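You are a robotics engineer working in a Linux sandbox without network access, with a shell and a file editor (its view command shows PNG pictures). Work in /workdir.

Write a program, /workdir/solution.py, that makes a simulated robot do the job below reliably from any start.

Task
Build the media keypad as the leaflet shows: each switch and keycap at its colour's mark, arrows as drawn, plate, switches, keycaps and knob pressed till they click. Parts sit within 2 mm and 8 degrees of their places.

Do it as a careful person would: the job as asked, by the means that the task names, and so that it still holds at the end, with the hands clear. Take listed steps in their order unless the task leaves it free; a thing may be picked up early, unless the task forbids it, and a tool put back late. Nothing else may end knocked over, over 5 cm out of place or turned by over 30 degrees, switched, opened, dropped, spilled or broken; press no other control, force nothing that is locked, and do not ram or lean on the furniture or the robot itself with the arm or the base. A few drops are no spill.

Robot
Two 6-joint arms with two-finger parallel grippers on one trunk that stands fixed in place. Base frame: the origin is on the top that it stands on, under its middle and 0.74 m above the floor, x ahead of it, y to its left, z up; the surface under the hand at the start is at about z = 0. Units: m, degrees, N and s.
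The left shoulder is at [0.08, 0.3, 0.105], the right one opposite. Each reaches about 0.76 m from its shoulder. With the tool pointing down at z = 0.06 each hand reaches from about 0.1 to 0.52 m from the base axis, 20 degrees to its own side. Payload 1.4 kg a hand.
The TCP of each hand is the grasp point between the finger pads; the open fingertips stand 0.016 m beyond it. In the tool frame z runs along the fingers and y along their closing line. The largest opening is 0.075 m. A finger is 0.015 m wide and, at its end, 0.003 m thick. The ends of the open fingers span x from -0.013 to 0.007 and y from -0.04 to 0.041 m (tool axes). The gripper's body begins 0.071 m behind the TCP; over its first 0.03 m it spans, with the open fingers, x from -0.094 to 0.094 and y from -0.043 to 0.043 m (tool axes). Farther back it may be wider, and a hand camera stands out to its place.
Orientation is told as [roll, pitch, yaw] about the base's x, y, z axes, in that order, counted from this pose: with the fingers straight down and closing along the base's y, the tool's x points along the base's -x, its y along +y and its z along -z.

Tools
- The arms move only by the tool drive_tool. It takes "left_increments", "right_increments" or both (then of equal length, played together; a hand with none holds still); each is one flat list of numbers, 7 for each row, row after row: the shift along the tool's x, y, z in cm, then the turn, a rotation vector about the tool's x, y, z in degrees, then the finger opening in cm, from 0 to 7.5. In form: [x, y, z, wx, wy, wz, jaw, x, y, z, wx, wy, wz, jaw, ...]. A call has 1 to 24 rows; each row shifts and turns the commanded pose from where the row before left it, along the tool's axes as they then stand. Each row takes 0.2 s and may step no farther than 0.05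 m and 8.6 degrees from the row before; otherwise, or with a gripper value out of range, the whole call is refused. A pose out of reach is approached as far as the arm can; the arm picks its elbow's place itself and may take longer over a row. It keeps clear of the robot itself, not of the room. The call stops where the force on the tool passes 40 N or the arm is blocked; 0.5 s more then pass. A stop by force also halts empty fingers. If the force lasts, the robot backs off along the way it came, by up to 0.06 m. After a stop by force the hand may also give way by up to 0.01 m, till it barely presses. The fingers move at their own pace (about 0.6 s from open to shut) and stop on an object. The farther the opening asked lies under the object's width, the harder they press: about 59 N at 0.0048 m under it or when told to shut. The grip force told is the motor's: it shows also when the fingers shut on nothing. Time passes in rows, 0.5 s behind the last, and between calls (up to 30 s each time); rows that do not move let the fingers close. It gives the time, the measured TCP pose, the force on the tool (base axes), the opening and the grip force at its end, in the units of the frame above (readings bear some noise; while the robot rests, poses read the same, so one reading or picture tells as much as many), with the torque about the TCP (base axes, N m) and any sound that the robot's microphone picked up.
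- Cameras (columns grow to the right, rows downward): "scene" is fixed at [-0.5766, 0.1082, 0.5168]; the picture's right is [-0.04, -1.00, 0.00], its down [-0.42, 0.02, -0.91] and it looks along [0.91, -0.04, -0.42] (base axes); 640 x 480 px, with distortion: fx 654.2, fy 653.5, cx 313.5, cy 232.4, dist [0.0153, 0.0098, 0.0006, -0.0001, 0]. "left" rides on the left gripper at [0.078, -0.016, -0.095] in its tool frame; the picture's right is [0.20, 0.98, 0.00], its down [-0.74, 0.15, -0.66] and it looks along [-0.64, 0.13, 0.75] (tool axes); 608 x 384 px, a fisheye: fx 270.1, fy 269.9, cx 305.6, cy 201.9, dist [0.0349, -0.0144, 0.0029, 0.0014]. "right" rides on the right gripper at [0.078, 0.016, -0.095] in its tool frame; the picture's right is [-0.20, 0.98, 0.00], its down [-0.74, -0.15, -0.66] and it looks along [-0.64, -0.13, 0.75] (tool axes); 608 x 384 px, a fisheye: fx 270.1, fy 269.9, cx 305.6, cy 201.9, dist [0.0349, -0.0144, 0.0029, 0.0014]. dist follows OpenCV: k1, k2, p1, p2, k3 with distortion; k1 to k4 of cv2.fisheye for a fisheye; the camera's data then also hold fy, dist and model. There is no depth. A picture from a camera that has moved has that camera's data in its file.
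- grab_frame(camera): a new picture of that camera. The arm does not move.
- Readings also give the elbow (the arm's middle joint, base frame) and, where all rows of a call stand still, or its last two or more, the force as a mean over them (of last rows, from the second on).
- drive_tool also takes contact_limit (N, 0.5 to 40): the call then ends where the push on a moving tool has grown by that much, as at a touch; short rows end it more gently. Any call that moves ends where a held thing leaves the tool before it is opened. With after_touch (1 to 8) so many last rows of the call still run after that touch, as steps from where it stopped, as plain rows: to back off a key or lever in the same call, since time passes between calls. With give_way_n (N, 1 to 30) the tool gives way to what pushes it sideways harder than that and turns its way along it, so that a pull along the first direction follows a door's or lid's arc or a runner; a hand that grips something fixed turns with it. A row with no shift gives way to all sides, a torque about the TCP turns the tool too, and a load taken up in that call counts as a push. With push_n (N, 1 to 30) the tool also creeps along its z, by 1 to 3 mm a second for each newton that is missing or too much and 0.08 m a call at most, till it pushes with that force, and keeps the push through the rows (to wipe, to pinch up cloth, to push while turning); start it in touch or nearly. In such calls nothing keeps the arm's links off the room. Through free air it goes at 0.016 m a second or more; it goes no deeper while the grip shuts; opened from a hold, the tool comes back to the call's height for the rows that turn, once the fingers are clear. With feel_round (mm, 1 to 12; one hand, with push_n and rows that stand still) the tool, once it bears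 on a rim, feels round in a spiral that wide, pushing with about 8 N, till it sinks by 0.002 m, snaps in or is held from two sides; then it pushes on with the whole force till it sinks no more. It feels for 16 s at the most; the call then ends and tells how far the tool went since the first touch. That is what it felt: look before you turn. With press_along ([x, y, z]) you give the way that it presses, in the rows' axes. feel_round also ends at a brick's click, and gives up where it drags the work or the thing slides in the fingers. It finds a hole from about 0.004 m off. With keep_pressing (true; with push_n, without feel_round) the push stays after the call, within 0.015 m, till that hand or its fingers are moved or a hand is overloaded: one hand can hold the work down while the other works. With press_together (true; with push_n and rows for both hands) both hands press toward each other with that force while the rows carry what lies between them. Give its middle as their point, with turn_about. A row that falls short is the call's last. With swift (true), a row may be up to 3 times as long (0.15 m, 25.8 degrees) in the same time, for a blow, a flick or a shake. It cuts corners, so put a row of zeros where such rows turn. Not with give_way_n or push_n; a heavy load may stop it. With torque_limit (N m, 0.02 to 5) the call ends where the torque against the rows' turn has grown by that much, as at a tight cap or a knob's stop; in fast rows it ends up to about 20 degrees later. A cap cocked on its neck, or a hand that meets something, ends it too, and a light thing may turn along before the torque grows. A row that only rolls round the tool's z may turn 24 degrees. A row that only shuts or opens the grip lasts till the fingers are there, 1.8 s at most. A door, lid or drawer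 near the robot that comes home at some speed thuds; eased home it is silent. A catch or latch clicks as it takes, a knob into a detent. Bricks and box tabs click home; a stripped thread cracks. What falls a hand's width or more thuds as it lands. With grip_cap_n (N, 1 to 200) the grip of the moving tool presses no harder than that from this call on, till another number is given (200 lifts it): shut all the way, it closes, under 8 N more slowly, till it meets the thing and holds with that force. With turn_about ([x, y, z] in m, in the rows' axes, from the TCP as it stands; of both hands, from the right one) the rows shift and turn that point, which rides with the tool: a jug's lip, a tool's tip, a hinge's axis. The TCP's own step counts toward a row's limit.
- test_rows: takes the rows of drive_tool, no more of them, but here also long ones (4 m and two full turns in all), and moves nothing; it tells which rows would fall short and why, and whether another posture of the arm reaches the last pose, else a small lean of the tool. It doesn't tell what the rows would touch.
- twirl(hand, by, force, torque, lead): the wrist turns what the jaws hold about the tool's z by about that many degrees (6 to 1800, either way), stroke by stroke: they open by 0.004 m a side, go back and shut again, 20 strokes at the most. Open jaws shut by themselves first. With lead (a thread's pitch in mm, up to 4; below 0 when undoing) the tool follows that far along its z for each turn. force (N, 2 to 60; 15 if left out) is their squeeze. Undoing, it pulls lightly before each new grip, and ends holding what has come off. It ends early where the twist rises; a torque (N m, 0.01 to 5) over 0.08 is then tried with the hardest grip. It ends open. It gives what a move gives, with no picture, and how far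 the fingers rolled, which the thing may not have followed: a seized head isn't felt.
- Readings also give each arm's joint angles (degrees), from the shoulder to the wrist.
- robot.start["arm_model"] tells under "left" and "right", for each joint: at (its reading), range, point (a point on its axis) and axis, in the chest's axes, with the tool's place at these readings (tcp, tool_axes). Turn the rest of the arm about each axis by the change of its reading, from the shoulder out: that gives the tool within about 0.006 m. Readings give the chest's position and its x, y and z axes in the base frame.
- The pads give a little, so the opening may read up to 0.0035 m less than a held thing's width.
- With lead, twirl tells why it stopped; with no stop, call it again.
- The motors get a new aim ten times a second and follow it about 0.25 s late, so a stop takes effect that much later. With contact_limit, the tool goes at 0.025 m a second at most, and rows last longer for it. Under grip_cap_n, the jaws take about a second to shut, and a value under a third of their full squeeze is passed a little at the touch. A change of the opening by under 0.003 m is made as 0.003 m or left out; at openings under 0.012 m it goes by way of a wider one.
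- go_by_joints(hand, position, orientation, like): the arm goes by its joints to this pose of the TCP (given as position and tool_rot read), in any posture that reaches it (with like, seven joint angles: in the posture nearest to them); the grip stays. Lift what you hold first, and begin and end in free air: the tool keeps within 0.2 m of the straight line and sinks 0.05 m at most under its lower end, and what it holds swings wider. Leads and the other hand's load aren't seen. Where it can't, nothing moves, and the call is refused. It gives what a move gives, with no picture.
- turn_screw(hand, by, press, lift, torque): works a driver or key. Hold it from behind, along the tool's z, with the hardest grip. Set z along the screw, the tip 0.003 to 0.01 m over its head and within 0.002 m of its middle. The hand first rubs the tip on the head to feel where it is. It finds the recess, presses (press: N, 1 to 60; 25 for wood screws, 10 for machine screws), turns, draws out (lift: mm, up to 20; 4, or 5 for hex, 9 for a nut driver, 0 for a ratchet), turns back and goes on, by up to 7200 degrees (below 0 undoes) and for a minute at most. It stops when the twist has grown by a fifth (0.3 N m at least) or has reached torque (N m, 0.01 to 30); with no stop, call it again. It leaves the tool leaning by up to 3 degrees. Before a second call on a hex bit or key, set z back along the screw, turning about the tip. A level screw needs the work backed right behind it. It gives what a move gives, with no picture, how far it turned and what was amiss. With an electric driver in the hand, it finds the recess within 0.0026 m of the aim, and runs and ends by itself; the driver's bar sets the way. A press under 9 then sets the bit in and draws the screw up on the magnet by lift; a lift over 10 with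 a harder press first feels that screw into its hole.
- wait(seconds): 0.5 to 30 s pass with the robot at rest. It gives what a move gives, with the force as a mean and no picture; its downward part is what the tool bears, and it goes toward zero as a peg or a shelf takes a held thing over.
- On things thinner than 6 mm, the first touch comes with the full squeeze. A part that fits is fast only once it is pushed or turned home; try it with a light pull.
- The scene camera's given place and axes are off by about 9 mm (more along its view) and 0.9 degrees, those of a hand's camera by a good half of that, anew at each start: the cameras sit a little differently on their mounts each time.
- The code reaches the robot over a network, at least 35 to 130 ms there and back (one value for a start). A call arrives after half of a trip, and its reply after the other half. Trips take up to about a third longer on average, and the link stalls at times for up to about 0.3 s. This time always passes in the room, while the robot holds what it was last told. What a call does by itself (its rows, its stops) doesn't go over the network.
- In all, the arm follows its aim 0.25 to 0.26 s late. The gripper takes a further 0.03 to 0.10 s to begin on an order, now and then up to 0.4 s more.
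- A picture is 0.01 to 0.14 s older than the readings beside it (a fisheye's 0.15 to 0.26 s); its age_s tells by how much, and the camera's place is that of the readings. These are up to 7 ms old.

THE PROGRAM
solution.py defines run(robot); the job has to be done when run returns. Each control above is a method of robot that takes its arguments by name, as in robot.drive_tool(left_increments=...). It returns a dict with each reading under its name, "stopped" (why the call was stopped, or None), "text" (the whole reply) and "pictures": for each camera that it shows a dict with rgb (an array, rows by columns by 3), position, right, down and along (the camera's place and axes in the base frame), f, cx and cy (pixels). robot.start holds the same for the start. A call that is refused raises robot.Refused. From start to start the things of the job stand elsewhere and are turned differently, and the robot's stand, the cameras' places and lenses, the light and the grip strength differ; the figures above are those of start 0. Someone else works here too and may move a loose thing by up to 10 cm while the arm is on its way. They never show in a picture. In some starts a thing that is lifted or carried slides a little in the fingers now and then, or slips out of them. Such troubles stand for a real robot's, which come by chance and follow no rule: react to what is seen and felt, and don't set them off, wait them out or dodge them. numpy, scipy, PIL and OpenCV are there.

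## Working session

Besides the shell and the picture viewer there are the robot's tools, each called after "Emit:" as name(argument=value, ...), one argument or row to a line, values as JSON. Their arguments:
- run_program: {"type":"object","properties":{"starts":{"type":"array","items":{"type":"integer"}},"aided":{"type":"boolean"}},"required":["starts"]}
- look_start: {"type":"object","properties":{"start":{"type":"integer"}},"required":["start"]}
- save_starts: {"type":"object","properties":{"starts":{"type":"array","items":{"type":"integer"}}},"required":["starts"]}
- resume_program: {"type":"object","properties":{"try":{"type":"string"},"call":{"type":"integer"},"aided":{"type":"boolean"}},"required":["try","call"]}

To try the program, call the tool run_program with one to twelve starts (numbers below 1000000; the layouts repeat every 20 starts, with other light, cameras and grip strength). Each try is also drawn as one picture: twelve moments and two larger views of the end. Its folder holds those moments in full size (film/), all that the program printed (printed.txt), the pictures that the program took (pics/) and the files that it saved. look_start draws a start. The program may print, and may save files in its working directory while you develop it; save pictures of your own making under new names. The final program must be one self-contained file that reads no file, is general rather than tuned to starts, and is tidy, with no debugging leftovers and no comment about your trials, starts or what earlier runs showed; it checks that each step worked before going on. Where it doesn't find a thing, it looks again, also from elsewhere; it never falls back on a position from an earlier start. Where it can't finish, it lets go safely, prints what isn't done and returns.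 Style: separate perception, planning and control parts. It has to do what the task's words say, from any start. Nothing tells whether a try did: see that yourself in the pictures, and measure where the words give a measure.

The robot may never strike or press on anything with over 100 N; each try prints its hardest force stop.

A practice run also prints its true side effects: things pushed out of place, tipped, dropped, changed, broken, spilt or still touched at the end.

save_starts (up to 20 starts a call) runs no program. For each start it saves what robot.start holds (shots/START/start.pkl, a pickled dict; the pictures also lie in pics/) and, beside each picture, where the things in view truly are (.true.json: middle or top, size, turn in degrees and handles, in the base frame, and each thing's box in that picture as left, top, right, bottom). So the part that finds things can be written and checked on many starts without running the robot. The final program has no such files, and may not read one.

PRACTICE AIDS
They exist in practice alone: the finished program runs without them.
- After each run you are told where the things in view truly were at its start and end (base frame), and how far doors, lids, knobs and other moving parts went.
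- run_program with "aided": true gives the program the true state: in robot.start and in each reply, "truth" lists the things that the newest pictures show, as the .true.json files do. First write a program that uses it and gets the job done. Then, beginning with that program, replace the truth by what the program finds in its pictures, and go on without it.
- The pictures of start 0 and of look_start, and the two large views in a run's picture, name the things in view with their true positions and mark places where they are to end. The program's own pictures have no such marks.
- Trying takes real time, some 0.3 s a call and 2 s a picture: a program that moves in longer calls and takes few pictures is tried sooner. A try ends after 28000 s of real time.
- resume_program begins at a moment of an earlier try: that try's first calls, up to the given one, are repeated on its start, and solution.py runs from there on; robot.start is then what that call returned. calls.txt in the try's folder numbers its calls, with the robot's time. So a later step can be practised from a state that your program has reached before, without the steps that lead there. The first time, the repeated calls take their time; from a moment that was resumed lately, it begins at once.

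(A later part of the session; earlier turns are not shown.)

View /workdir/v/a.png

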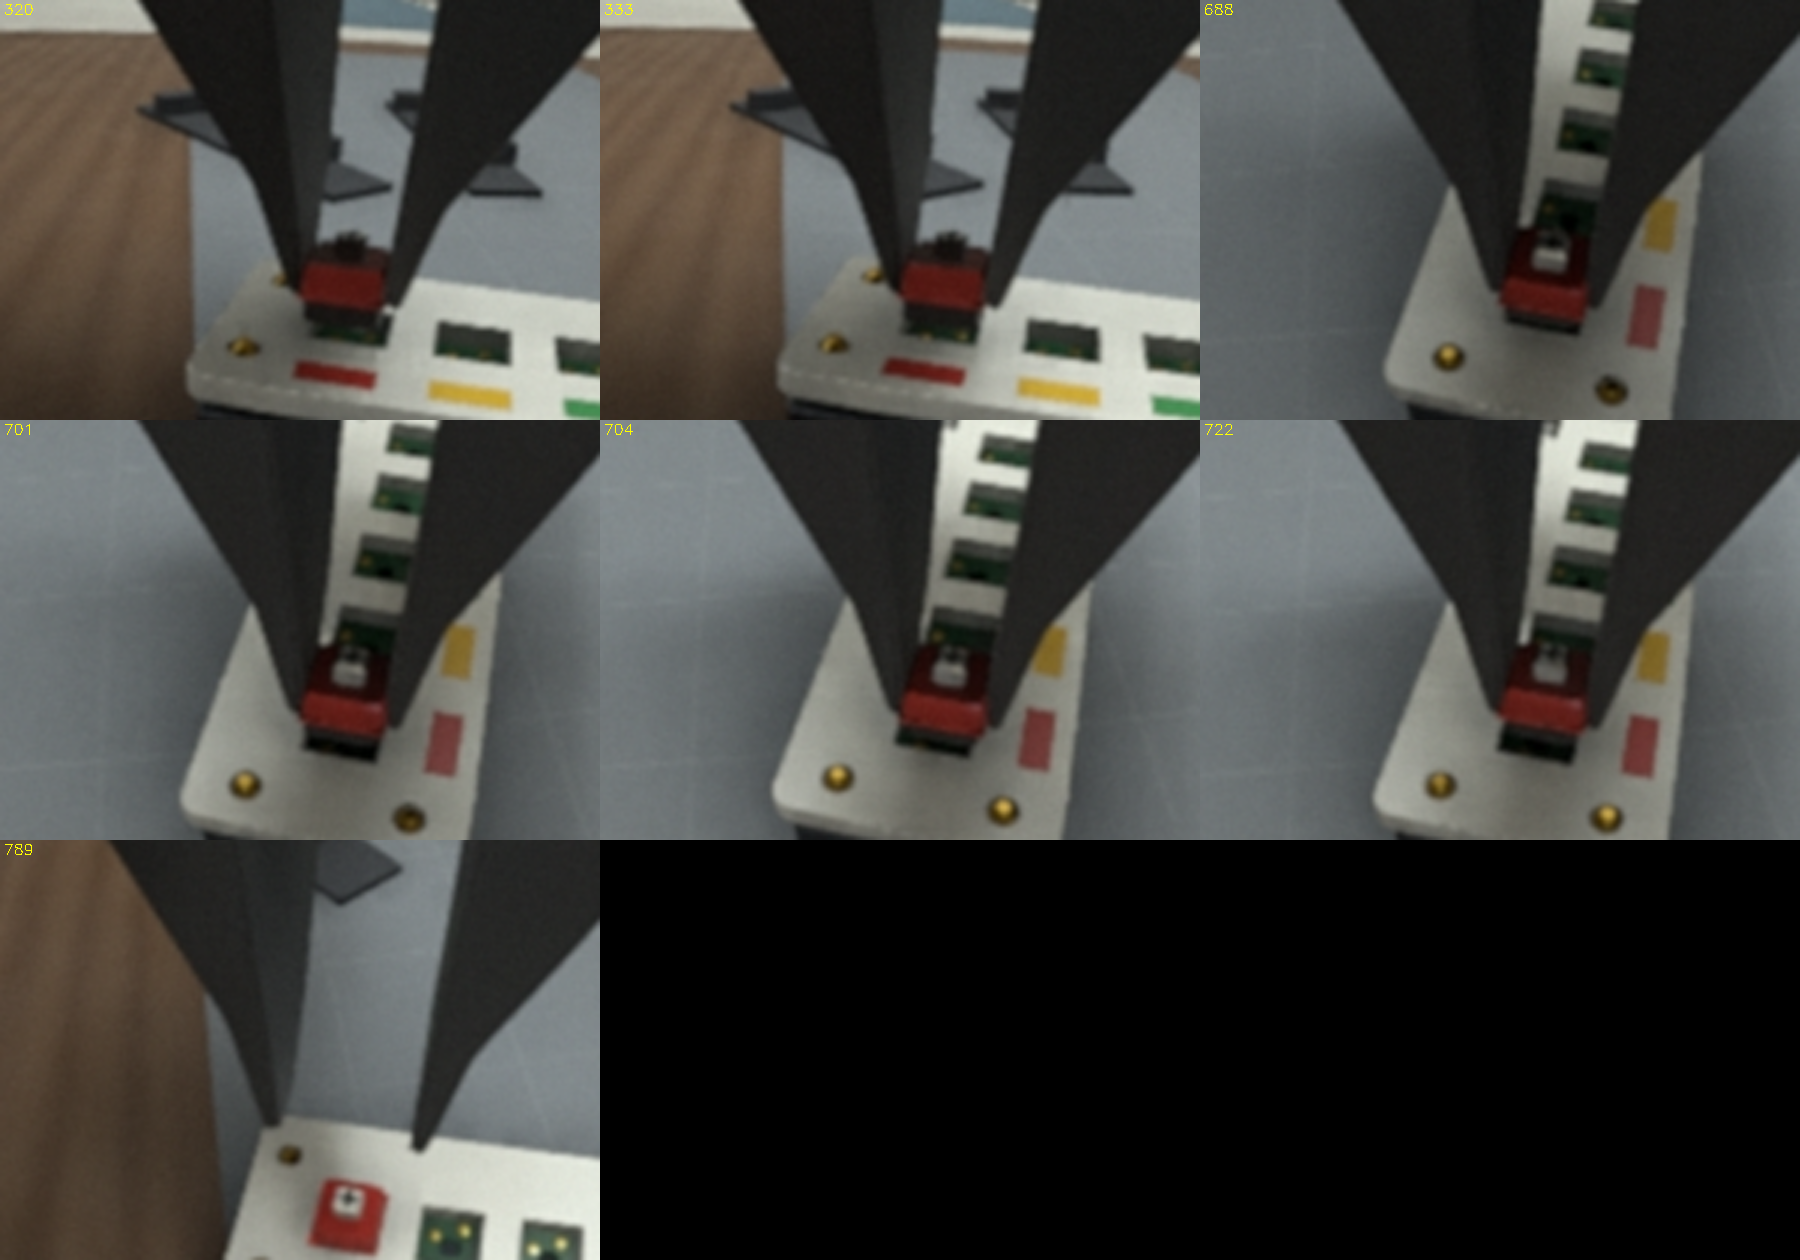

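```bash
cd /workdir; cat src/a_geometry.py src/c_view.py
```

```text
"""Builds the media keypad: board, plate, five switches, five keycaps and the knob.

Lengths are in mm and angles in degrees unless said otherwise. A pose is a 4x4 matrix.
A twist is a shift and a rotation vector (rad) about a frame's own origin, in its parent's axes.
"""
import contextlib
import itertools
from dataclasses import dataclass

import cv2
import numpy as np
from scipy.linalg import block_diag
from scipy.ndimage import binary_fill_holes
from scipy.spatial import ConvexHull
from scipy.spatial.transform import Rotation

# ======================================================================================
# Geometry
# ======================================================================================

DEG = np.pi / 180
X, Y, Z = np.eye(3)
POINTING_DOWN = np.diag([-1.0, 1.0, -1.0])


def spin(vector):
    """Rotation matrix of a rotation vector (rad)."""
    return cv2.Rodrigues(np.array(vector, float))[0]


def spin_about(axis, angles):
    """Rotation matrices about the axis of that number, for one angle (rad) or a stack of them."""
    cross = np.cross(np.eye(3), np.eye(3)[axis])
    angles = np.asarray(angles)[..., None, None]
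    return np.eye(3) + np.sin(angles) * cross + (1 - np.cos(angles)) * cross @ cross


def spin_vector(rotation):
    return Rotation.from_matrix(rotation).as_rotvec()


def pose(position=(0, 0, 0), rotation=None):
    matrix = np.eye(4)
    matrix[:3, 3] = position
    if rotation is not None:
        matrix[:3, :3] = rotation
    return matrix


def turn(axis, degrees):
    return pose(rotation=spin(axis * degrees * DEG))


def shift(x=0.0, y=0.0, z=0.0):
    return pose((x, y, z))


def inverse(frame):
    return pose(-frame[:3, :3].T @ frame[:3, 3], frame[:3, :3].T)


def apply(frame, points):
    """Points in the parent of one frame, or of each of a stack of frames."""
    if frame.ndim == 2:
        return np.asarray(points, float) @ frame[:3, :3].T + frame[:3, 3]
    return points @ frame[:, :3, :3].transpose(0, 2, 1) + frame[:, None, :3, 3]


def moved(frame, twist):
    return pose(frame[:3, 3] + twist[:3], spin(twist[3:]) @ frame[:3, :3])


def twist_between(start, end):
    return np.r_[end[:3, 3] - start[:3, 3], spin_vector(end[:3, :3] @ start[:3, :3].T)]


def gap(start, end):
    """Distance and angle between two poses."""
    twist = twist_between(start, end)
    return np.linalg.norm(twist[:3]), np.linalg.norm(twist[3:]) / DEG


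def carried_twist(lever):
    """Matrix that takes a body's twist to the twist of a frame at that lever from its origin."""
    matrix = np.eye(6)
    matrix[:3, 3:] = np.cross(np.eye(3), lever).T
    return matrix


def twist_axes(rotation):
    return np.kron(np.eye(2), rotation)


def unit(vectors):
    return vectors / (np.linalg.norm(vectors, axis=-1, keepdims=True) + 1e-12)


def spread(shifts, turns):
    """Covariance of a twist from its standard deviations in mm and degrees."""
    return np.diag(np.r_[np.ones(3) * shifts, np.ones(3) * turns * DEG] ** 2)


def ramp(values, low, high):
    """Rises from 0 at low to 1 at high."""
    return np.clip((values - low) / (high - low), 0, 1)


def tilt(frames):
    """Angle between the vertical and the z axis of a frame, or of each of a stack of them."""
    return np.arccos(frames[..., 2, 2].clip(-1, 1)) / DEG


def distance_to_segment(points, start, end):
    along = end - start
    share = (((points - start) * along).sum(-1, keepdims=True) / (along * along).sum(-1, keepdims=True)).clip(0, 1)
    return np.linalg.norm(points - start - share * along, axis=-1)


class Solid:
    """A convex body of one tone, with convex holes through it. With no step its edges are not looked for."""

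    def __init__(self, tone, vertices, holes=(), step=1.5):
        self.tone, self.step = tone, step
        self.vertices = np.array(vertices, float)
        self.holes = [Solid(tone, hole, step=step and min(step, 2.5)) for hole in holes]
        self.centre = self.vertices.mean(0)
        self.radius = np.linalg.norm(self.vertices - self.centre, axis=1).max()
        hull = ConvexHull(self.vertices)
        self.planes = hull.equations[np.unique(hull.equations.round(4), axis=0, return_index=True)[1]]
        edges = [np.delete(hull.simplices[face], corner)
                 for face, neighbours in enumerate(hull.neighbors)
                 for corner, other in enumerate(neighbours)
                 if other > face and hull.equations[face, :3] @ hull.equations[other, :3] < 0.9999]
        self.samples = self._sample(np.array(edges), step)

    def placed(self, frame, step):
        return Solid(self.tone, apply(frame, self.vertices), [apply(frame, hole.vertices) for hole in self.holes], step)

    def _sample(self, edges, step):
        """Points along the edges, as the edge's two vertices, the share of the way and the count."""
        lengths = np.linalg.norm(self.vertices[edges[:, 1]] - self.vertices[edges[:, 0]], axis=1)
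        counts = (np.maximum(1, np.round(lengths / (step or 1))) * (lengths > 0.3) * bool(step)).astype(int)
        shares = np.array([(k + 0.5) / n for n in counts for k in range(n)])
        return (*np.repeat(edges, counts, axis=0).T, shares, np.repeat(counts, counts))

    def edge_points(self):
        """Points on all edges, and the piece of edge that each stands for."""
        first, second, shares, counts = self.samples
        along = self.vertices[second] - self.vertices[first]
        own = (self.vertices[first] + shares[:, None] * along, along / counts[:, None])
        return [np.vstack(part) for part in zip(own, *(hole.edge_points() for hole in self.holes))]

    def _span(self, eye, rays):
        slope = rays @ self.planes[:, :3].T
        slope[slope == 0] = 1e-12
        reach = -(self.planes[:, :3] @ eye + self.planes[:, 3]) / slope
        return np.where(slope < 0, reach, 0).max(1), np.where(slope > 0, reach, np.inf).min(1)

    def depth(self, eye, rays):
        """How far each ray goes till it meets the solid; infinite where it misses."""
        depth = np.full(len(rays), np.inf)
        offset = self.centre - eye
        near = np.flatnonzero(offset @ offset - (rays @ offset) ** 2 < self.radius ** 2)
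        if len(near):
            enter, leave = self._span(eye, rays[near])
            for hole in self.holes:
                start, end = hole._span(eye, rays[near])
                enter = np.where((start <= enter + 1e-4) & (enter < end), end + 1e-4, enter)
            depth[near] = np.where(enter < leave, enter, np.inf)
        return depth


def ring(radius, z, x=0.0, y=0.0, sides=16):
    angles = np.arange(sides) * 2 * np.pi / sides
    radius = radius / np.cos(np.pi / sides) ** (2 / 3)
    return np.c_[x + radius * np.cos(angles), y + radius * np.sin(angles), np.full(sides, z)]


def rectangle(half_x, half_y, z, x=0.0, y=0.0, corner=0.0):
    """Outline of a level rectangle with rounded corners."""
    angles = np.array([0, 45, 90]) * DEG if corner else np.zeros(1)
    quarter = np.c_[half_x + corner * (np.cos(angles) - 1), half_y + corner * (np.sin(angles) - 1)]
    outline = np.vstack([quarter * signs for signs in itertools.product((1, -1), repeat=2)])
    return np.c_[outline + (x, y), np.full(len(outline), z)]


def prism(outline, height):
    return np.vstack([outline, outline + height * Z])


# ======================================================================================
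# Perception: pictures and the fitting of shapes to them
# ======================================================================================

HUES = {"red": (1.0, 0.16, 0.14), "yellow": (1.0, 0.72, 0.05), "green": (0.2, 1.0, 0.35),
        "blue": (0.15, 0.42, 1.0), "purple": (0.6, 0.22, 1.0), "board": (0.2, 1.0, 0.45),
        "brass": (1.0, 0.7, 0.1)}
CHROMA = {tone: unit(np.array(rgb) - np.mean(rgb)) for tone, rgb in HUES.items()}
TONES = [*HUES, "white", "black", "steel", "finger", None]
NOTHING = TONES.index(None)


def contrast(inner, outer):
    """Weights on red, green and blue that give more on the inner tone than on the outer one."""
    grey = np.full(3, 0.58)
    if inner in CHROMA or outer in CHROMA:
        weights = CHROMA.get(inner, 0) - CHROMA.get(outer, 0)
        return unit(weights + 0.7 * grey * ((inner == "white") - (outer == "white")))
    rank = {"black": 0, "finger": 1, None: 2, "steel": 2, "white": 3}
    return grey * np.sign(rank[inner] - rank[outer])


CONTRAST = np.array([[contrast(inner, outer) for outer in TONES] for inner in TONES])


class View:
    """A picture of a hand's fisheye camera, down to the row where the gripper's body begins."""

    def __init__(self, picture):
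        self.rgb = picture["rgb"].astype(np.float32)
        self.focal = np.array([picture["f"], picture["fy"]])
        self.centre = np.array([picture["cx"], picture["cy"]])
        self.lens = np.r_[np.array(picture["dist"])[::-1], 1.0]
        self.size = np.array([self.rgb.shape[1], self.centre[1] + 0.38 * self.focal[1]])

    def project(self, points):
        radius = np.hypot(points[..., 0], points[..., 1]) + 1e-12
        angle = np.arctan2(radius, points[..., 2])
        scale = angle * np.polyval(self.lens, angle ** 2) / radius
        return points[..., :2] * scale[..., None] * self.focal + self.centre

    def rays(self, pixels):
        flat = (np.asarray(pixels, float) - self.centre) / self.focal
        bent = np.linalg.norm(flat, axis=-1, keepdims=True) + 1e-12
        angle = bent
        for _ in range(6):
            angle = bent / np.polyval(self.lens, angle ** 2)
        return np.concatenate([flat * np.sin(angle) / bent, np.cos(angle)], -1)

    def shows(self, pixels, margin=4):
        within = np.linalg.norm((pixels - self.centre) / self.focal, axis=-1) < 1.08
        return within & ((pixels > margin) & (pixels < self.size - 1 - margin)).all(-1)

    def sample(self, pixels, image=None):
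        pixels = pixels.astype(np.float32)
        image = self.rgb if image is None else image
        return cv2.remap(image, pixels[..., 0], pixels[..., 1], cv2.INTER_CUBIC)


class SceneView(View):
    """A picture of the fixed camera, whose lens bends too little to matter here."""

    def __init__(self, picture):
        super().__init__(picture)
        self.size = np.array(self.rgb.shape[1::-1])

    def project(self, points):
        return points[..., :2] / points[..., 2:].clip(1) * self.focal + self.centre


def camera_pose(picture):
    axes = Rotation.from_matrix(np.array([picture[key] for key in ("right", "down", "along")]).T)
    return pose(np.array(picture["position"]) * 1000, axes.as_matrix())


def cast(scene, rays):
    """Follows rays from the camera into a scene of (solids, pose). Gives depth, tone and entry."""
    depth = np.full(len(rays), np.inf)
    tone = np.full(len(rays), NOTHING)
    entry = np.full(len(rays), -1)
    for index, (solids, frame) in enumerate(scene):
        eye, local = inverse(frame)[:3, 3], rays @ frame[:3, :3]
        for solid in solids:
            found = solid.depth(eye, local)
            nearer = found < depth
            depth[nearer], tone[nearer], entry[nearer] = found[nearer], TONES.index(solid.tone), index
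    return depth, tone, entry


class Outline:
    """The points of a shape at which a picture should show a clean step from one tone to another."""

    CLEAR = 1.8

    def __init__(self, view, solids, frame, others=()):
        self.view = view
        parts = [solid.edge_points() for solid in solids]
        points, pieces = (np.vstack(part) for part in zip(*parts))
        own = np.concatenate([np.full(len(p), TONES.index(s.tone)) for s, (p, _) in zip(solids, parts)])
        seen = apply(frame, points)
        across = unit(np.cross(seen, pieces @ frame[:3, :3].T))
        scene = [(solids, frame), *others]
        index = np.flatnonzero(view.shows(view.project(seen)))

        def tones(reach):
            return [cast(scene, unit(unit(seen[index]) + side * reach * across[index]))[1] for side in (-1, 1)]

        low, high = tones(2e-5)
        step = (low != high) & ((low == own[index]) | (high == own[index]))
        index, low, high = index[step], low[step], high[step]
        wide_low, wide_high = tones(self.CLEAR / view.focal[0])
        clean = (wide_low == low) & (wide_high == high) & CONTRAST[low, high].any(1)
        self.index, self.low, self.high = index[clean], low[clean], high[clean]
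        self.points, self.pieces = points[self.index], pieces[self.index]
        self.weights = CONTRAST[self.high, self.low]

    def __len__(self):
        return len(self.points)

    def place(self, frame):
        """Pixels, their normals toward the second tone, lengths, and movement per twist of the shape."""
        seen = apply(frame, self.points)
        pieces = self.pieces @ frame[:3, :3].T
        pixels = self.view.project(seen)
        slopes = np.stack([self.view.project(seen + 0.01 * axis) - pixels for axis in (X, Y, Z)], -1) / 0.01
        along = np.einsum("nij,nj->ni", slopes, pieces)
        normals = unit(along)[:, ::-1] * (-1, 1)
        pull = np.einsum("ni,nij->nj", normals, slopes)
        jacobian = np.c_[pull, np.cross(seen - frame[:3, 3], pull)]
        return pixels, normals, np.linalg.norm(along, axis=1), jacobian

    def across(self, pixels, normals, offsets):
        """Colours at these offsets along each normal."""
        line = pixels[:, None] + offsets[:, None] * normals[:, None]
        aside = 0.8 * normals[:, None, ::-1] * (-1, 1)
        return sum(self.view.sample(line + k * aside) for k in (-1, 0, 1)) / 3

    def adapt(self, pixels, normals):
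        """Turns the weights toward the steps that the picture shows, since shadows drain colours."""
        colours = self.across(pixels, normals, np.array([-2.2, -1.4, 1.4, 2.2]))
        steps = (colours[:, 2:] - colours[:, :2]).mean(1)
        usual = CONTRAST[self.high, self.low]
        expected = (steps * usual).sum(1)
        self.weights = unit(steps + 3 * usual * expected.clip(0)[:, None])

    def search(self, pixels, normals, reach):
        """Looks along each normal for the step. Gives its offset in pixels and its strength."""
        offsets = np.arange(-reach - 1.25, reach + 1.26, 0.25)
        profile = np.einsum("nsc,nc->ns", self.across(pixels, normals, offsets), self.weights)
        steps, offsets = profile[:, 6:] - profile[:, :-6], offsets[3:-3]
        before, here, after = steps[:, :-4], steps[:, 2:-2], steps[:, 4:]
        peaks = np.where((here >= before) & (here >= after), here, 0)
        best = np.argmax(np.sqrt(peaks.clip(0)) * np.exp(-0.5 * (offsets[2:-2] / (0.8 * reach)) ** 2), 1)
        before, here, after, strength = (a[np.arange(len(best)), best] for a in (before, here, after, peaks))
        fine = 0.25 * (after - before) / np.maximum(2 * here - before - after, 1e-6)
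        return offsets[2:-2][best] + fine.clip(-0.5, 0.5), strength.clip(0)


class Fit:
    """A shape's pose in a camera's frame, fitted to the picture from a guess with a covariance."""

    def __init__(self, view, solids, guess, covariance, others=(), start=None, reaches=(4, 3, 2, 1.8, 1.5, 1.5)):
        self.pose = guess if start is None else start
        self.information, self.gradient = np.zeros((6, 6)), np.zeros(6)
        self.support = self.length = 0.0
        prior = np.linalg.inv(covariance + spread(1e-3, 1e-3))
        for stage, reach in enumerate(reaches):
            if stage in (0, 2):
                self.outline = Outline(view, solids, self.pose, others)
            if len(self.outline) < 6:
                self.support = self.length = 0.0
                return
            self._step(reach, prior, twist_between(guess, self.pose))

    def _step(self, reach, prior, drift):
        pixels, normals, lengths, jacobian = self.outline.place(self.pose)
        lengths = lengths.clip(0, 5)
        if reach < 2:
            self.outline.adapt(pixels, normals)
        offsets, strength = self.outline.search(pixels, normals, reach)
        trust = lengths / 3 / (0.15 ** 2 + (3.0 / (strength + 1e-3)) ** 2) * (strength > 5)
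        twist = np.zeros(6)
        for scale in np.geomspace(reach, reach / 4, 5):
            weights = trust / (1 + ((offsets - jacobian @ twist) / scale) ** 2) ** 2 * min(1, 2.25 / reach ** 2)
            self.information = jacobian.T @ (weights[:, None] * jacobian)
            twist = np.linalg.solve(self.information + prior, jacobian.T @ (weights * offsets) - prior @ drift)
        self.misses = offsets - jacobian @ twist
        self.gradient = jacobian.T @ (weights * self.misses)
        self.agrees = (np.abs(self.misses) < 0.7) & (strength > 6)
        self.length = lengths.sum()
        self.support = lengths[self.agrees].sum() / self.length
        self.pose = moved(self.pose, twist)


SCATTER = np.vstack([np.zeros(6), np.random.default_rng(0).standard_normal((1499, 6))])


def hunt(view, solids, guess, covariance, others=()):
    """Coarse to fine search for the pose, within a covariance, whose outline meets the most steps."""
    outline = Outline(view, solids, guess, others)
    if len(outline) < 6:
        return guess
    _, normals, _, jacobian = outline.place(guess)
    root = np.linalg.cholesky(covariance + spread(1e-3, 1e-3))
    width = np.sqrt(((jacobian @ root) ** 2).sum(1).mean())
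    few = slice(None, None, 1 + len(outline) // 90)
    while width > 1.0:
        reach = max(1.2, 0.25 * width)
        image = cv2.GaussianBlur(view.rgb, (0, 0), 0.6 * reach)
        twists = 1.3 * SCATTER @ root.T
        levers = outline.points[few] @ guess[:3, :3].T
        pixels = view.project(guess[:3, 3] + levers + twists[:, None, :3] + np.cross(twists[:, None, 3:], levers))
        across = reach * normals[few]
        steps = ((view.sample(pixels + across, image) - view.sample(pixels - across, image)) * outline.weights[few]).sum(-1)
        scores = (steps / (np.abs(steps) + 15) * view.shows(pixels)).mean(1) - 0.002 * (SCATTER ** 2).sum(1)
        guess = moved(guess, twists[scores.argmax()])
        root, width = 0.35 * root, 0.35 * width
    return guess
```

```bash
cd /workdir; sed -n 1,290p src/e_sight.py
```

```text
# ======================================================================================
# Perception: spotting and recognising the parts
# ======================================================================================

VIVID = {"red": (0.45, 0.75), "yellow": (0.4, 0.7), "green": (0.12, 0.32), "blue": (0.17, 0.4), "purple": (0.15, 0.35)}
NEAR = 235.0    # how close a small part has to be to be recognised
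PLAY = np.array([0.8, 0.8, 0, 0, 0, 0.5 * DEG])    # how far the board and the plate can lie off on the pins
SEEN_AS = {"board": "green", "brass": "yellow"}


def tone_matches(rgb, table):
    """How well each colour matches each tone, from 0 to 1, given the table's brightness."""
    grey = rgb.mean(-1)
    chroma = (rgb - grey[..., None]) / (grey[..., None] + 10)
    strengths = chroma @ np.array([CHROMA[colour] for colour in COLOURS]).T
    matches = {colour: ramp(strengths[..., index], *VIVID[colour]) * (strengths.argmax(-1) == index)
               for index, colour in enumerate(COLOURS)}
    pale = 1 - sum(matches.values())
    matches.update(white=pale * ramp(grey / table, 0.75, 1.05), black=pale * ramp(grey / table, 0.6, 0.35), steel=pale)
    return matches | {tone: matches[colour] for tone, colour in SEEN_AS.items()}


@dataclass
class Blob:
    """A patch of one tone in a picture."""

    tone: str
    pixels: np.ndarray
    eye: np.ndarray
    ray: np.ndarray     # toward its middle, in the room's axes
    solid_angle: float
    backdrop: float     # the height of the known things behind it

    def at(self, height):
        return self.eye + self.ray * (height - self.eye[2]) / self.ray[2]

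    @property
    def distance(self):
        return np.linalg.norm(self.at(10) - self.eye)

    @property
    def area(self):
        return self.solid_angle * self.distance ** 2


class Look:
    """A picture at half size, sorted by colour, with what the robot and the known parts take up of it."""

    def __init__(self, view, camera, scene, robot_balls, leaflet):
        self.view, self.camera, self.scene, self.eye = view, camera, scene, camera[:3, 3]
        rgb = cv2.resize(view.rgb, None, fx=0.5, fy=0.5, interpolation=cv2.INTER_AREA)
        self.pixels = np.stack(np.indices(rgb.shape[:2])[::-1], -1) * 2 + 0.5
        rays = view.rays(self.pixels)
        self.rays = rays @ camera[:3, :3].T
        depth, self.tones, entry = (values.reshape(rgb.shape[:2]) for values in cast(scene, rays.reshape(-1, 3)))
        self.heights = np.where(entry > 0, self.eye[2] + depth * self.rays[..., 2], 0)
        self.taken = grown(binary_fill_holes(entry >= 0) & (entry != 0), 3)
        offsets, radii = robot_balls[:, :3] - self.eye, robot_balls[:, 3]
        robot = (self.rays @ offsets.T > np.sqrt(((offsets ** 2).sum(1) - radii ** 2).clip(1))).any(-1)
        self.outside_robot = view.shows(self.pixels) & ~grown(entry == 0, 2) & ~robot
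        self.open = self.outside_robot & (self.rays[..., 2] < -0.42) & ~leaflet.hides(self.eye, self.rays)
        level = rgb[self.open & ~self.taken].reshape(-1, 3)
        level = level if len(level) > 100 else rgb.reshape(-1, 3)
        greys = level[np.ptp(level, axis=1) <= max(0.25, np.percentile(np.ptp(level, axis=1) / (level.max(1) + 1), 10)) * (level.max(1) + 1)]
        self.balance = greys.mean() / greys.mean(0)
        self.rgb = rgb * self.balance
        self.table = np.percentile((level * self.balance).max(1), 40)
        self.matches = tone_matches(self.rgb, self.table)

    def shown(self, points):
        """Whether the view to these points of the room is open, and their pixels at half size."""
        pixels = (self.view.project(apply(inverse(self.camera), points)) / 2).astype(int)
        columns, rows = np.moveaxis(pixels.clip(0, np.array(self.open.shape[::-1]) - 1), -1, 0)
        return self.open[rows, columns], (rows, columns)

    def covers(self, point, distance):
        return np.linalg.norm(point - self.eye) < distance and self.shown(ring(15, point[2], *point[:2], 6))[0].all()

    def blobs(self, tone):
        """The patches of a tone that no known part accounts for."""
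        known = grown(np.isin(self.tones, [TONES.index(other) for other in TONES if SEEN_AS.get(other, other) == tone]), 3)
        if tone == "black":
            known |= self.taken & np.isin(self.tones, [TONES.index("board"), NOTHING])
        mask = (self.matches[tone] > 0.5) & self.open & ~known
        count, labels = cv2.connectedComponents(np.uint8(grown(mask, 1)))
        members = [(labels == label) & mask for label in range(1, count)]
        return [Blob(tone, self.pixels[member], self.eye, unit(self.rays[member].mean(0)),
                     member.sum() * 4 / self.view.focal.prod(), np.median(self.heights[member])) for member in members]

    def labels(self):
        """What each pixel tells of the table."""
        brightness = self.rgb.max(-1) / self.table
        vivid = sum(self.matches[colour] for colour in COLOURS) > 0.5
        labels = np.where(vivid | (brightness < 0.62), Ground.CLUTTER, Ground.BARE)
        labels[self.taken] = Ground.UNSEEN
        return labels


def grown(mask, pixels):
    return cv2.dilate(np.uint8(mask), np.ones((2 * pixels + 1,) * 2, np.uint8)) > 0


class Patch:
    """The pixels around a blob, against which guesses of a part's pose are tried."""

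    TELLING = [TONES.index("white"), TONES.index("steel")]

    def __init__(self, look, blob):
        self.look, self.blob = look, blob
        low, high = blob.pixels.min(0), blob.pixels.max(0)
        border = min(20, 4 + 0.45 * (high - low).max())
        step = max(1, np.sqrt((high - low + 2 * border).prod() / 2000))
        pixels = np.stack(np.meshgrid(*(np.arange(a - border, b + border, step) for a, b in zip(low, high))), -1)
        colours = look.view.sample(pixels).clip(0).reshape(-1, 3) * look.balance
        pixels = pixels.reshape(-1, 2)
        self.rays = look.view.rays(pixels)
        self.cover = np.where(look.view.shows(pixels), cast(look.scene, self.rays)[0], 0)
        matches = tone_matches(colours, look.table)
        self.matches = np.array([matches.get(tone, np.zeros(len(colours))) for tone in TONES])
        outline = cv2.convexHull(np.float32(blob.pixels))
        self.own = matches[blob.tone] * np.array([cv2.pointPolygonTest(outline, tuple(pixel), True) > -3 for pixel in pixels])
        self.matches[NOTHING] = 1 - self.own
        self.main = np.array([SEEN_AS.get(tone, tone) == blob.tone for tone in TONES])

    def _tones(self, solids, frame):
        depth, tones, _ = cast([(solids, frame)], self.rays)
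        return np.where(depth < self.cover, tones, NOTHING)

    def centred(self, solids, frame):
        """The pose shifted on the level so that the shape's main tone lies on the blob."""
        shown = self.main[self._tones(solids, frame)]
        if not shown.any():
            return frame
        up = self.look.camera[2, :3]
        found, drawn = (ray * (frame[:3, 3] @ up + 10) / (ray @ up) for ray in (self.own @ self.rays, shown @ self.rays))
        return pose(found - drawn) @ frame

    def mismatch(self, solids, frame):
        """The pixels that disagree with a pose, as a share of the blob. Signs and stems count more."""
        tones = self._tones(solids, frame)
        wrong = 1 - self.matches[tones, np.arange(len(tones))]
        telling = np.isin(tones, self.TELLING) | (self.main[tones] & (self.matches[TONES.index("white")] > 0.5))
        return (wrong * (1 + 2 * telling)).sum() / max(self.own.sum(), 1)


def fitted(look, part, frame, shifts, turns):
    """Fits a part near a pose in the camera's frame, given how far off it may be in its own axes."""
    axes = twist_axes(frame[:3, :3])
    doubt = axes @ spread(shifts, turns) @ axes.T
    return Fit(look.view, part.solids, frame, doubt, look.scene, hunt(look.view, part.solids, frame, doubt, look.scene))


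def recognise(look, blob, parts):
    """The part among these that a blob shows, lying on the table or on a known thing, with its fit; or None."""
    patch, to_camera, guesses = Patch(look, blob), inverse(look.camera), []
    floors = (0, blob.backdrop - 2) if 12 < blob.backdrop < 45 else (0,)
    for part, floor in itertools.product(parts, floors):
        middle = (part.points.min(0) + part.points.max(0)) / 2 * (not part.large)
        for index, rest in enumerate(part.design.resting()[:2 if part.design.reversible else None]):
            for yaw in range(0, 360 // (1 if index else len(part.design.turns)), 15):
                frame = shift(z=floor) @ turn(Z, yaw) @ rest
                frame[:2, 3] += (blob.at(apply(frame, middle)[2]) - apply(frame, middle))[:2]
                frame = patch.centred(part.solids, to_camera @ frame)
                guesses.append((patch.mismatch(part.solids, frame) + 0.03 * bool(index), part, floor, frame))
    tried, results = [], []
    for _, part, floor, frame in sorted(guesses, key=lambda guess: guess[0]):
        if len(tried) < 7 and all(other is not part or gap(frame, before)[1] > 20 for other, before in tried):
            tried.append((part, frame))
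            doubt = ((6, 4, 8), (4, 8, 6)) if part.large else ((2, 2, 5), 10) if floor else ((1.5, 1.5, 4), (3, 3, 8))
            fit = fitted(look, part, frame, *doubt)
            results.append((patch.mismatch(part.solids, fit.pose) + 0.6 * (1 - fit.support), part, fit))
    results.sort(key=lambda result: result[0])
    note_guesses(look, blob, results)
    fault, part, fit = results[0]
    by_edges = fit.support > 0.85 and fit.length > (300 if part.large else 60)
    allowed = part.lenience + (0.65 if not by_edges else 1.4 if part.large else 1.0)
    return (part, fit) if fault < allowed and fit.support > max(0.6, part.design.clarity - part.lenience) else None


def arrow_scores(view, part, frame, others):
    """How well a keycap's top matches its arrow at each quarter turn; nothing where the top is hidden."""
    step = 0.5
    grid = np.stack([*np.mgrid[-14:15, -14:15] * step, np.full((29, 29), CAP_TOP)], -1)
    seen, distance = apply(frame, grid), np.linalg.norm(frame[:3, 3])
    hidden = cast(others, unit(seen[3:-3, 3:-3].reshape(-1, 3)))[0] < distance - 5
    facing = -unit(frame[:3, 3]) @ frame[:3, 2]
    if hidden.any() or facing < 0.35 or not view.shows(view.project(seen)).all():
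        return np.zeros(4)
    top = np.float32(view.sample(view.project(seen)) @ contrast("white", part.design.tone))
    sign = np.isfinite(cast([(part.solids[1:], shift(z=1000))], unit(grid.reshape(-1, 3) + 1000 * Z))[0])
    sign = cv2.GaussianBlur(np.float32(sign.reshape(29, 29)), (0, 0), distance / view.focal[0] / step)[3:-3, 3:-3]
    scores = [cv2.matchTemplate(top, np.rot90(sign, quarter).copy(), cv2.TM_CCOEFF_NORMED).max() for quarter in range(4)]
    note_arrow(part, distance, facing, scores)
    return np.array(scores) * facing * (130 / distance) ** 2


def recognise_by_marks(look, blobs, part):
    """The fit of a large part that is found by its pins or colour marks, or None."""
    marks = [(SEEN_AS.get(solid.tone, solid.tone), solid.centre) for solid in part.solids
             if solid.tone in HUES and solid.radius < 15]
    blobs = [blob for blob in blobs if 8 < blob.area < 600 and blob.distance < 400]
    pairs = [(blob, centre) for tone, centre in marks for blob in blobs if blob.tone == tone]
    eye, guesses = look.eye, []
    for (first, near), (second, far) in itertools.combinations(pairs, 2):
        seen, meant = second.at(far[2]) - first.at(near[2]), far - near
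        if np.hypot(*meant[:2]) < 20 or not 0.85 < np.hypot(*seen[:2]) / np.hypot(*meant[:2]) < 1.2:
            continue
        frame = turn(Z, (np.arctan2(seen[1], seen[0]) - np.arctan2(meant[1], meant[0])) / DEG)
        frame[:3, 3] = eye + (first.at(near[2]) - eye) * np.hypot(*meant[:2]) / np.hypot(*seen[:2]) - frame[:3, :3] @ near
        met = {}
        for blob, centre in pairs:
            miss = np.linalg.norm(np.cross(apply(frame, centre) - eye, blob.ray))
            met[id(blob)] = max(met.get(id(blob), 0), ramp(miss, 10, 2))
        guesses.append((sum(met.values()), frame))
    for score, frame in sorted(guesses, key=lambda guess: -guess[0])[:3]:
        if score > 2.4:
            fit = fitted(look, part, inverse(look.camera) @ frame, (4, 4, 8), (3, 2, 3))
            note_guesses(look, None, [(score, part, fit)])
            if fit.support > 0.6 and fit.length > 120:
                return fit
    return None


class Ground:
    """A map of the table that tells where it is bare and where something lies."""

    CELL, CORNER, SHAPE = 2.0, np.array([-300, -760]), (560, 760)
    UNSEEN, BARE, CLUTTER = range(3)

    def __init__(self):
        self.points = np.stack([*(np.indices(self.SHAPE) * self.CELL + self.CORNER[:, None, None]), np.zeros(self.SHAPE)], -1)
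        self.labels = np.full(self.SHAPE, self.UNSEEN, np.uint8)
        self.distance = np.full(self.SHAPE, 560.0)

    def cells(self, points):
        cells = ((points[..., :2] - self.CORNER) / self.CELL + 0.5).astype(int).clip(0, np.array(self.SHAPE) - 1)
        return cells[..., 0], cells[..., 1]

    def update(self, look):
        """Takes over what a picture shows from about as near as any before it."""
        distance = np.linalg.norm(self.points - look.eye, axis=-1)
        cells = np.nonzero(distance < self.distance + 40)
        shown, pixels = look.shown(self.points[cells])
        labels = look.labels()[pixels]
        told = shown & ((labels != self.UNSEEN) | (self.labels[cells] != self.BARE))
        cells, labels = (cells[0][told], cells[1][told]), labels[told]
        self.labels[cells] = labels
        self.distance[cells] = np.where(labels == self.UNSEEN, 560, distance[cells])


class Leaflet:
    """The leaflet on its stand, found as a sheet that is brighter than what lies around it in every picture.

    Its frame lies in the middle of its foot, with x toward the back.
    """

    HALF, HEIGHT, DEPTH, LEAN = 210, 265, 190, 0.5

    def __init__(self):
        self.frame, self.pictures = None, []
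        profile = ((0, 0), (self.LEAN * self.HEIGHT, self.HEIGHT), (self.DEPTH, 0))
        self.solid = Solid("white", [(x, y, z) for x, z in profile for y in (-self.HALF - 10, self.HALF + 10)], step=None)

    def gather(self, view, usable, camera):
        """Keeps a picture's brightness at half size, with a function that tells the camera's pose and its doubt."""
        red = cv2.resize(view.rgb[..., 0], None, fx=0.5, fy=0.5, interpolation=cv2.INTER_AREA)
        self.pictures.append((view, np.where(usable, np.log(cv2.medianBlur(red, 3) + 10), np.nan), camera))

    def _scores(self, places, reach):
        """How well the pictures show the sheet's border at each place, given as x, y and yaw."""
        slope = np.array([self.LEAN, 0, 1]) * self.HEIGHT
        border = [(y * Y, -X, unit(slope)) for y in np.linspace(-0.9, 0.9, 8) * self.HALF]
        border += [(slope + y * Y, unit(slope), -unit(slope)) for y in np.linspace(-0.8, 0.8, 4) * self.HALF]
        border += [(share * slope + side * self.HALF * Y, side * Y, -side * Y) for share in (0.1, 0.3, 0.55, 0.8) for side in (-1, 1)]
        points = np.array([point + reach * way for point, *ways in border for way in ways])
        points = np.float32(points @ spin_about(2, places[:, 2] * DEG).transpose(0, 2, 1) + places[:, None] * (1, 1, 0))
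        scores = np.zeros(len(places))
        for view, level, camera in self.pictures:
            frame, doubt = camera()
            frame = np.float32(inverse(frame))
            pixels = np.float32(view.project(points @ frame[:3, :3].T + frame[:3, 3])) / 2
            levels = cv2.remap(level, pixels[..., 0], pixels[..., 1], cv2.INTER_NEAREST, borderValue=np.nan)
            scores += np.nansum(((levels[:, 1::2] - levels[:, ::2]) / 0.4).clip(-1, 1), axis=1) / (1 + doubt ** 2)
        return scores

    def locate(self):
        """Tries places all over the table that face the robot, then closes in on the best."""
        random = np.random.default_rng(2)
        back, side, yaw = random.uniform((250, -550, -70), (700, 550, 70), (30000, 3)).T
        middles = (back + 1j * side) * np.exp(1j * yaw * DEG)
```

```bash
cd /workdir; sed -n 291,560p src/e_sight.py; cat dev/build.py dev/load.py
```

```text
        places = np.c_[middles.real, middles.imag, yaw]
        places = places[np.argsort(-self._scores(places, 35))[:400]]
        for reach in (30, 25, 20, 16, 14, 12):
            steps = reach * np.array([0.45, 0.45, 0.12]) * random.standard_normal((16, *places.shape))
            tried = places + steps * np.sign(np.arange(16))[:, None, None]
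            scores = self._scores(tried.reshape(-1, 3), reach).reshape(16, -1)
            places = tried[scores.argmax(0), np.arange(len(places))][np.argsort(-scores.max(0))[:8 * reach]]
        self.frame = shift(*places[0, :2]) @ turn(Z, places[0, 2])
        note_leaflet(self, scores.max())

    def hides(self, eye, rays):
        if self.frame is None:
            return np.zeros(rays.shape[:-1], bool)
        depth = self.solid.depth(apply(inverse(self.frame), eye), rays.reshape(-1, 3) @ self.frame[:3, :3])
        return np.isfinite(depth).reshape(rays.shape[:-1])

    def intrusion(self, points):
        """How far points reach into the leaflet, or into the unknown room behind it; negative outside."""
        if self.frame is None:
            return np.full(points.shape[:-1], -np.inf)
        x, y, z = np.moveaxis(apply(inverse(self.frame), points), -1, 0)
        return np.maximum(np.min([x - self.LEAN * z, self.HALF + 10 - np.abs(y), self.HEIGHT - z], axis=0), x - self.DEPTH)


class Sight:
    """Takes pictures and keeps the belief, the map and the list of unexplained blobs up to date."""

    def __init__(self, belief, hands, parts, scene):
        self.belief, self.hands, self.parts = belief, hands, parts
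        self.keypad, self.mounted = parts[0], {}
        self.ground, self.sightings = Ground(), []
        self.leaflet = Leaflet()
        self.leaflet.gather(SceneView(scene), True, lambda: (camera_pose(scene), 0.9))
        self.table_points = [np.zeros(2), *(hand.chain.foot[:2] for hand in hands)]

    def known(self):
        return [part for part in self.parts if part.frame is not None]

    def held_by(self, hand):
        return next((part for part in self.parts if part.holder is hand), None)

    def seat(self, part):
        """A part's place in the keypad. The plate, once it is on, tells where the windows are."""
        seat = shift(*part.design.seat)
        plate = self.parts[2]
        return self.mounted[plate] @ inverse(shift(*plate.design.seat)) @ seat if plate in self.mounted else seat

    def sitting(self, part):
        """The nearest of a part's seats, and its pose in the frame of that seat."""
        seats = [self.seat(part) @ turn(Z, yaw) for yaw in part.design.turns]
        in_keypad = inverse(self.keypad.pose) @ part.pose
        seat = min(seats, key=lambda seat: gap(seat, in_keypad)[1])
        return seat, inverse(seat) @ in_keypad

    def is_seated(self, part, margin):
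        """Whether a part that is not held stands in its seat, within so many mm at its far ends."""
        ends = np.c_[PINS, np.zeros(3)] if part.large else ring(11, 0, sides=4)
        misses = np.abs(apply(self.sitting(part)[1], ends) - ends)
        return not part.holder and (misses < margin + (part.design.sunk - 0.5) / 2 * Z).all()

    def lose(self, part):
        """Notes that a part has slipped from the fingers. From just over its seat it may have dropped into it."""
        seat, sitting = self.sitting(part) if self.keypad.frame is not None else (None, shift(z=np.inf))
        part.forget()
        if np.hypot(*sitting[:2, 3]) < 4 and sitting[2, 3] < part.design.rim + 10:
            part.put(self.keypad.pose @ seat @ shift(z=1), spread(2, 2 if part.large else 8))

    def mount(self, part):
        """Enters a part as mounted. A large one keeps the bit of play with which it was last seen."""
        seat, sitting = self.sitting(part)
        play = twist_between(np.eye(4), sitting).clip(-PLAY, PLAY)
        self.mounted[part] = frame = moved(seat, play * part.large)
        self.keypad.take_on(part, frame)
        part.forget()

    def _learn(self, hand, located, fit, floor):
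        guess, jacobian = relative(hand.riding(hand.seat, hand.seat_block), located)
        soften = np.linalg.inv(np.eye(6) + fit.information @ floor)
        gradient = fit.gradient + fit.information @ twist_between(guess, fit.pose)
        self.belief.learn(jacobian, soften @ fit.information, soften @ gradient)

    def fit_fingers(self, hand, view):
        located = (hand.pose, hand.jacobian())
        guess, jacobian = relative(hand.riding(hand.seat, hand.seat_block), located)
        doubt, floor = self.belief.doubt(jacobian), spread(0.1, 0.05)
        fit = Fit(view, hand.fingers, guess, doubt + floor, start=hunt(view, hand.fingers, guess, doubt))
        if fit.support > 0.6:
            self._learn(hand, located, fit, floor)

    def _scene(self, hand, parts):
        to_camera = inverse(hand.camera)
        return [(hand.fingers, inverse(hand.seat))] + [(part.solids, to_camera @ part.pose) for part in parts]

    def visible(self, hand, tools, points):
        """The share of some points that would show from each tool pose, past the fingers and what they hold."""
        seen = apply(np.linalg.inv(tools @ hand.seat), points)
        scene = self._scene(hand, [part for part in self.parts if part.holder is hand])
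        free = np.isinf(cast(scene, unit(seen).reshape(-1, 3))[0]).reshape(seen.shape[:2])
        return (free & hand.view.shows(hand.view.project(seen))).mean(1)

    @staticmethod
    def _floor(part):
        """What no fit of a part can tell, since its shape is known only so well."""
        return spread(0.15, 0.1) if part.large else spread(0.3, 1)

    def follow(self, hand, view, part):
        """Fits one part where it is believed to be, or close by. Gives None where too little of it would show."""
        guess, jacobian = relative(hand.riding(hand.seat, hand.seat_block), part.located())
        if np.linalg.norm(guess[:3, 3]) > (420 if part.large else 260):
            return None
        if not view.shows(view.project(guess[:3, 3]), -60 if part.large else 8):
            return None
        floor, own = self._floor(part), jacobian[:, part.block]
        others = self._scene(hand, [other for other in self.known() if other is not part
                                    and gap(other.pose, part.pose)[0] < 40 + other.radius + part.radius])
        solids, best, choice = (part.holder and part.design.matt) or part.solids, 0.57, None
        for rarity, frame, leeway in part.alternatives():
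            if best > 0.95 - rarity:
                break
            start, doubt = guess @ inverse(part.frame) @ frame, self.belief.doubt(jacobian) + own @ leeway @ own.T
            fit = Fit(view, solids, start, doubt + floor, others, hunt(view, solids, start, doubt, others))
            enough = fit.length > (150 if part.large else 30)
            if not enough and not rarity:
                return None
            drift = twist_between(start, fit.pose)
            surprise = drift @ np.linalg.solve(doubt + floor, drift)
            score = fit.support - rarity - max(0, surprise - 12) / 100
            note_fit(hand, view, part, fit, surprise, rarity)
            if enough and score > best and not (part.holder and part.strays(hand.seat @ fit.pose)):
                best, choice = score, (frame, leeway, fit)
        if not choice:
            return False
        part.frame, leeway, fit = choice
        self.belief.loosen(part.block, leeway)
        self._learn(hand, part.located(), fit, floor)
        if part.has_arrow:
            part.vote(arrow_scores(view, part, fit.pose, others))
        return True

    def _register(self, hand, part, fit):
        """Enters a part that was just recognised, with what is likely of how it lies."""
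        frame = hand.camera @ fit.pose
        rest = min(part.design.resting(), key=lambda rest: np.linalg.norm(rest[2, :3] - frame[2, :3]))
        lowest = apply(frame, part.points)[:, 2].min()
        if part is self.keypad:
            height, height_doubt, lean_doubt = 0, 0.2, 0.2
        elif part.large or lowest > 10:
            height, height_doubt, lean_doubt = lowest, 10, 8
        else:
            height, height_doubt, lean_doubt = 1.5, 2, 3
        frame[:3, :3] = spin(np.cross(frame[:3, :3] @ rest[2, :3], Z)) @ frame[:3, :3]
        frame[2, 3] = rest[2, 3] + height
        part.put(frame, spread((40, 40, height_doubt), (lean_doubt, lean_doubt, 20)))
        self._learn(hand, part.located(), fit, self._floor(part))
        self.table_points.append(part.pose[:2, 3])
        for other in self.known():
            if part.large and other is not part and other.design.tone == part.design.tone and not other.holder:
                if (np.abs(apply(inverse(part.pose), other.pose[:3, 3]))[:2] < part.points.max(0)[:2]).all():
                    other.forget()
        self.sightings = [blob for blob in self.sightings if blob.tone != part.design.tone
                          or np.linalg.norm(blob.at(10) - part.pose[:3, 3]) > part.radius + 5]
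        note_found(part)

    def _look(self, hand, view):
        balls = [np.linspace((0, 0, 0, 50), (0, 0, 70, 45), 3), np.linspace((0, 0, 100, 32), (-80, 0, 500, 32), 20)]
        for other in self.hands:
            links = [other.chain.foot, *other.chain.skeleton(other.joints), other.pose[:3, 3]][:3 if other is hand else None]
            balls += [np.linspace((*start, 55), (*end, 55), 9) for start, end in zip(links, links[1:])]
        near = [part for part in self.known() if gap(part.pose, hand.camera)[0] < 650]
        return Look(view, hand.camera, self._scene(hand, near), np.vstack(balls), self.leaflet)

    def survey(self, hand, view, wanted=()):
        """Makes the most of a picture. A wanted part that should show and does not is forgotten."""
        for part in sorted(self.known(), key=lambda part: (not part.holder, not part.large, part not in wanted)):
            if self.follow(hand, view, part) is False and part in wanted:
                part.forget()
        look = self._look(hand, view)
        for part in self.parts[:3]:
            if part.frame is None and part not in self.mounted and self._find_large(hand, look, part):
                look = self._look(hand, view)
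        self.ground.update(look)
        self.sightings = [blob for blob in self.sightings if blob.eye is look.eye or not look.covers(blob.at(10), NEAR)]
        blobs = self._small_blobs(look)
        found = [blob for blob in blobs if blob.distance < NEAR and self._find_small(hand, look, blob)]
        if found:
            self.ground.update(self._look(hand, view))
        self.sightings += [blob for blob in blobs if all(blob is not other for other in found)]
        return look

    def overlook(self, hand, view):
        """The same for a wide view with empty fingers, which also serves to place the camera and the leaflet."""
        self.fit_fingers(hand, view)
        look, joints = self.survey(hand, view), hand.joints
        self.leaflet.gather(view, look.outside_robot & ~look.taken, lambda: (hand.tools_at(joints) @ hand.seat, hand.doubt()))

    def _find_large(self, hand, look, part):
        blobs = [blob for blob in look.blobs(part.design.tone) if blob.area > 1200]
        self.sightings += blobs
        if part.design.tone in COLOURS:
            results = (recognise(look, blob, [part]) for blob in blobs if blob.area > 3500 and blob.distance < 380)
            fit = next((result[1] for result in results if result), None)
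        else:
            fit = recognise_by_marks(look, [blob for colour in COLOURS for blob in look.blobs(colour)], part)
        if fit:
            self._register(hand, part, fit)
        return bool(fit)

    @staticmethod
    def _small_blobs(look):
        return [blob for tone in (*COLOURS, "black") for blob in look.blobs(tone)
                if (150 if tone == "black" else 45) < blob.area < 900]

    def _alike(self, tone):
        """The small parts of a tone that still lie about."""
        return [part for part in self.parts[3:] if part.design.tone == tone and part not in self.mounted and not part.holder]

    def _find_small(self, hand, look, blob):
        alike = self._alike(blob.tone)
        part, fit = (alike and recognise(look, blob, alike)) or (None, None)
        if part:
            self._register(hand, part, fit)
        return bool(part)

    def confirm(self, hand, view, part):
        """Recognises a small part anew from close by, and corrects a wrong first impression."""
        frame, part.frame = part.frame, None
        look = self._look(hand, view)
        part.frame = frame
        middle = apply(frame, part.points.mean(0))
        blobs = [blob for blob in self._small_blobs(look)
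                 if blob.tone == part.design.tone and np.linalg.norm(np.cross(middle - blob.eye, blob.ray)) < 10]
        if blobs:
            found, fit = recognise(look, max(blobs, key=lambda blob: blob.area), self._alike(part.design.tone)) or (None, None)
            same = [frame @ turn(Z, yaw) @ turn(X, roll)
                    for yaw in {*part.design.turns, 90, 180, 270} for roll in {0, 180 * part.design.reversible}]
            if found and (found is not part or min(gap(other, look.camera @ fit.pose)[1] for other in same) > 20):
                part.forget()
                self._register(hand, found, fit)

    def outside(self, points):
        """How far points lie outside the stretch of table that the robot and the parts have been seen on."""
        sides = ConvexHull(self.table_points).equations
        return (points[..., :2] @ sides[:, :2].T + sides[:, 2]).max(-1).clip(0)

    def bare_spots(self, room, count, radius):
        """Points well apart on bare table among the parts, nearest first to where both arms work best."""
        bare = np.uint8((self.ground.labels == Ground.BARE) & (room.tops == 0))
        roomy = cv2.distanceTransform(bare, cv2.DIST_L2, 3) * Ground.CELL > radius
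        points = self.ground.points[::5, ::5][roomy[::5, ::5]]
        spots = []
        for point in sorted(points[self.outside(points) < 30], key=lambda point: np.hypot(point[0] - 300, point[1] / 2)):
            if len(spots) < count and all(np.linalg.norm(point - spot) > 45 for spot in spots):
                spots.append(point)
        return spots


import sys
from load import *
s=source().replace('def run(robot)','def main(robot)')+open('/workdir/dev/hooks.py').read()
for f in sys.argv[1:]: s+=open(f).read()
open('/workdir/solution.py','w').write(s)
import glob,sys
def source(upto='z'):
    return ''.join(open(f).read() for f in sorted(glob.glob('/workdir/src/*.py')) if f.split('/')[-1][0]<=upto)
```

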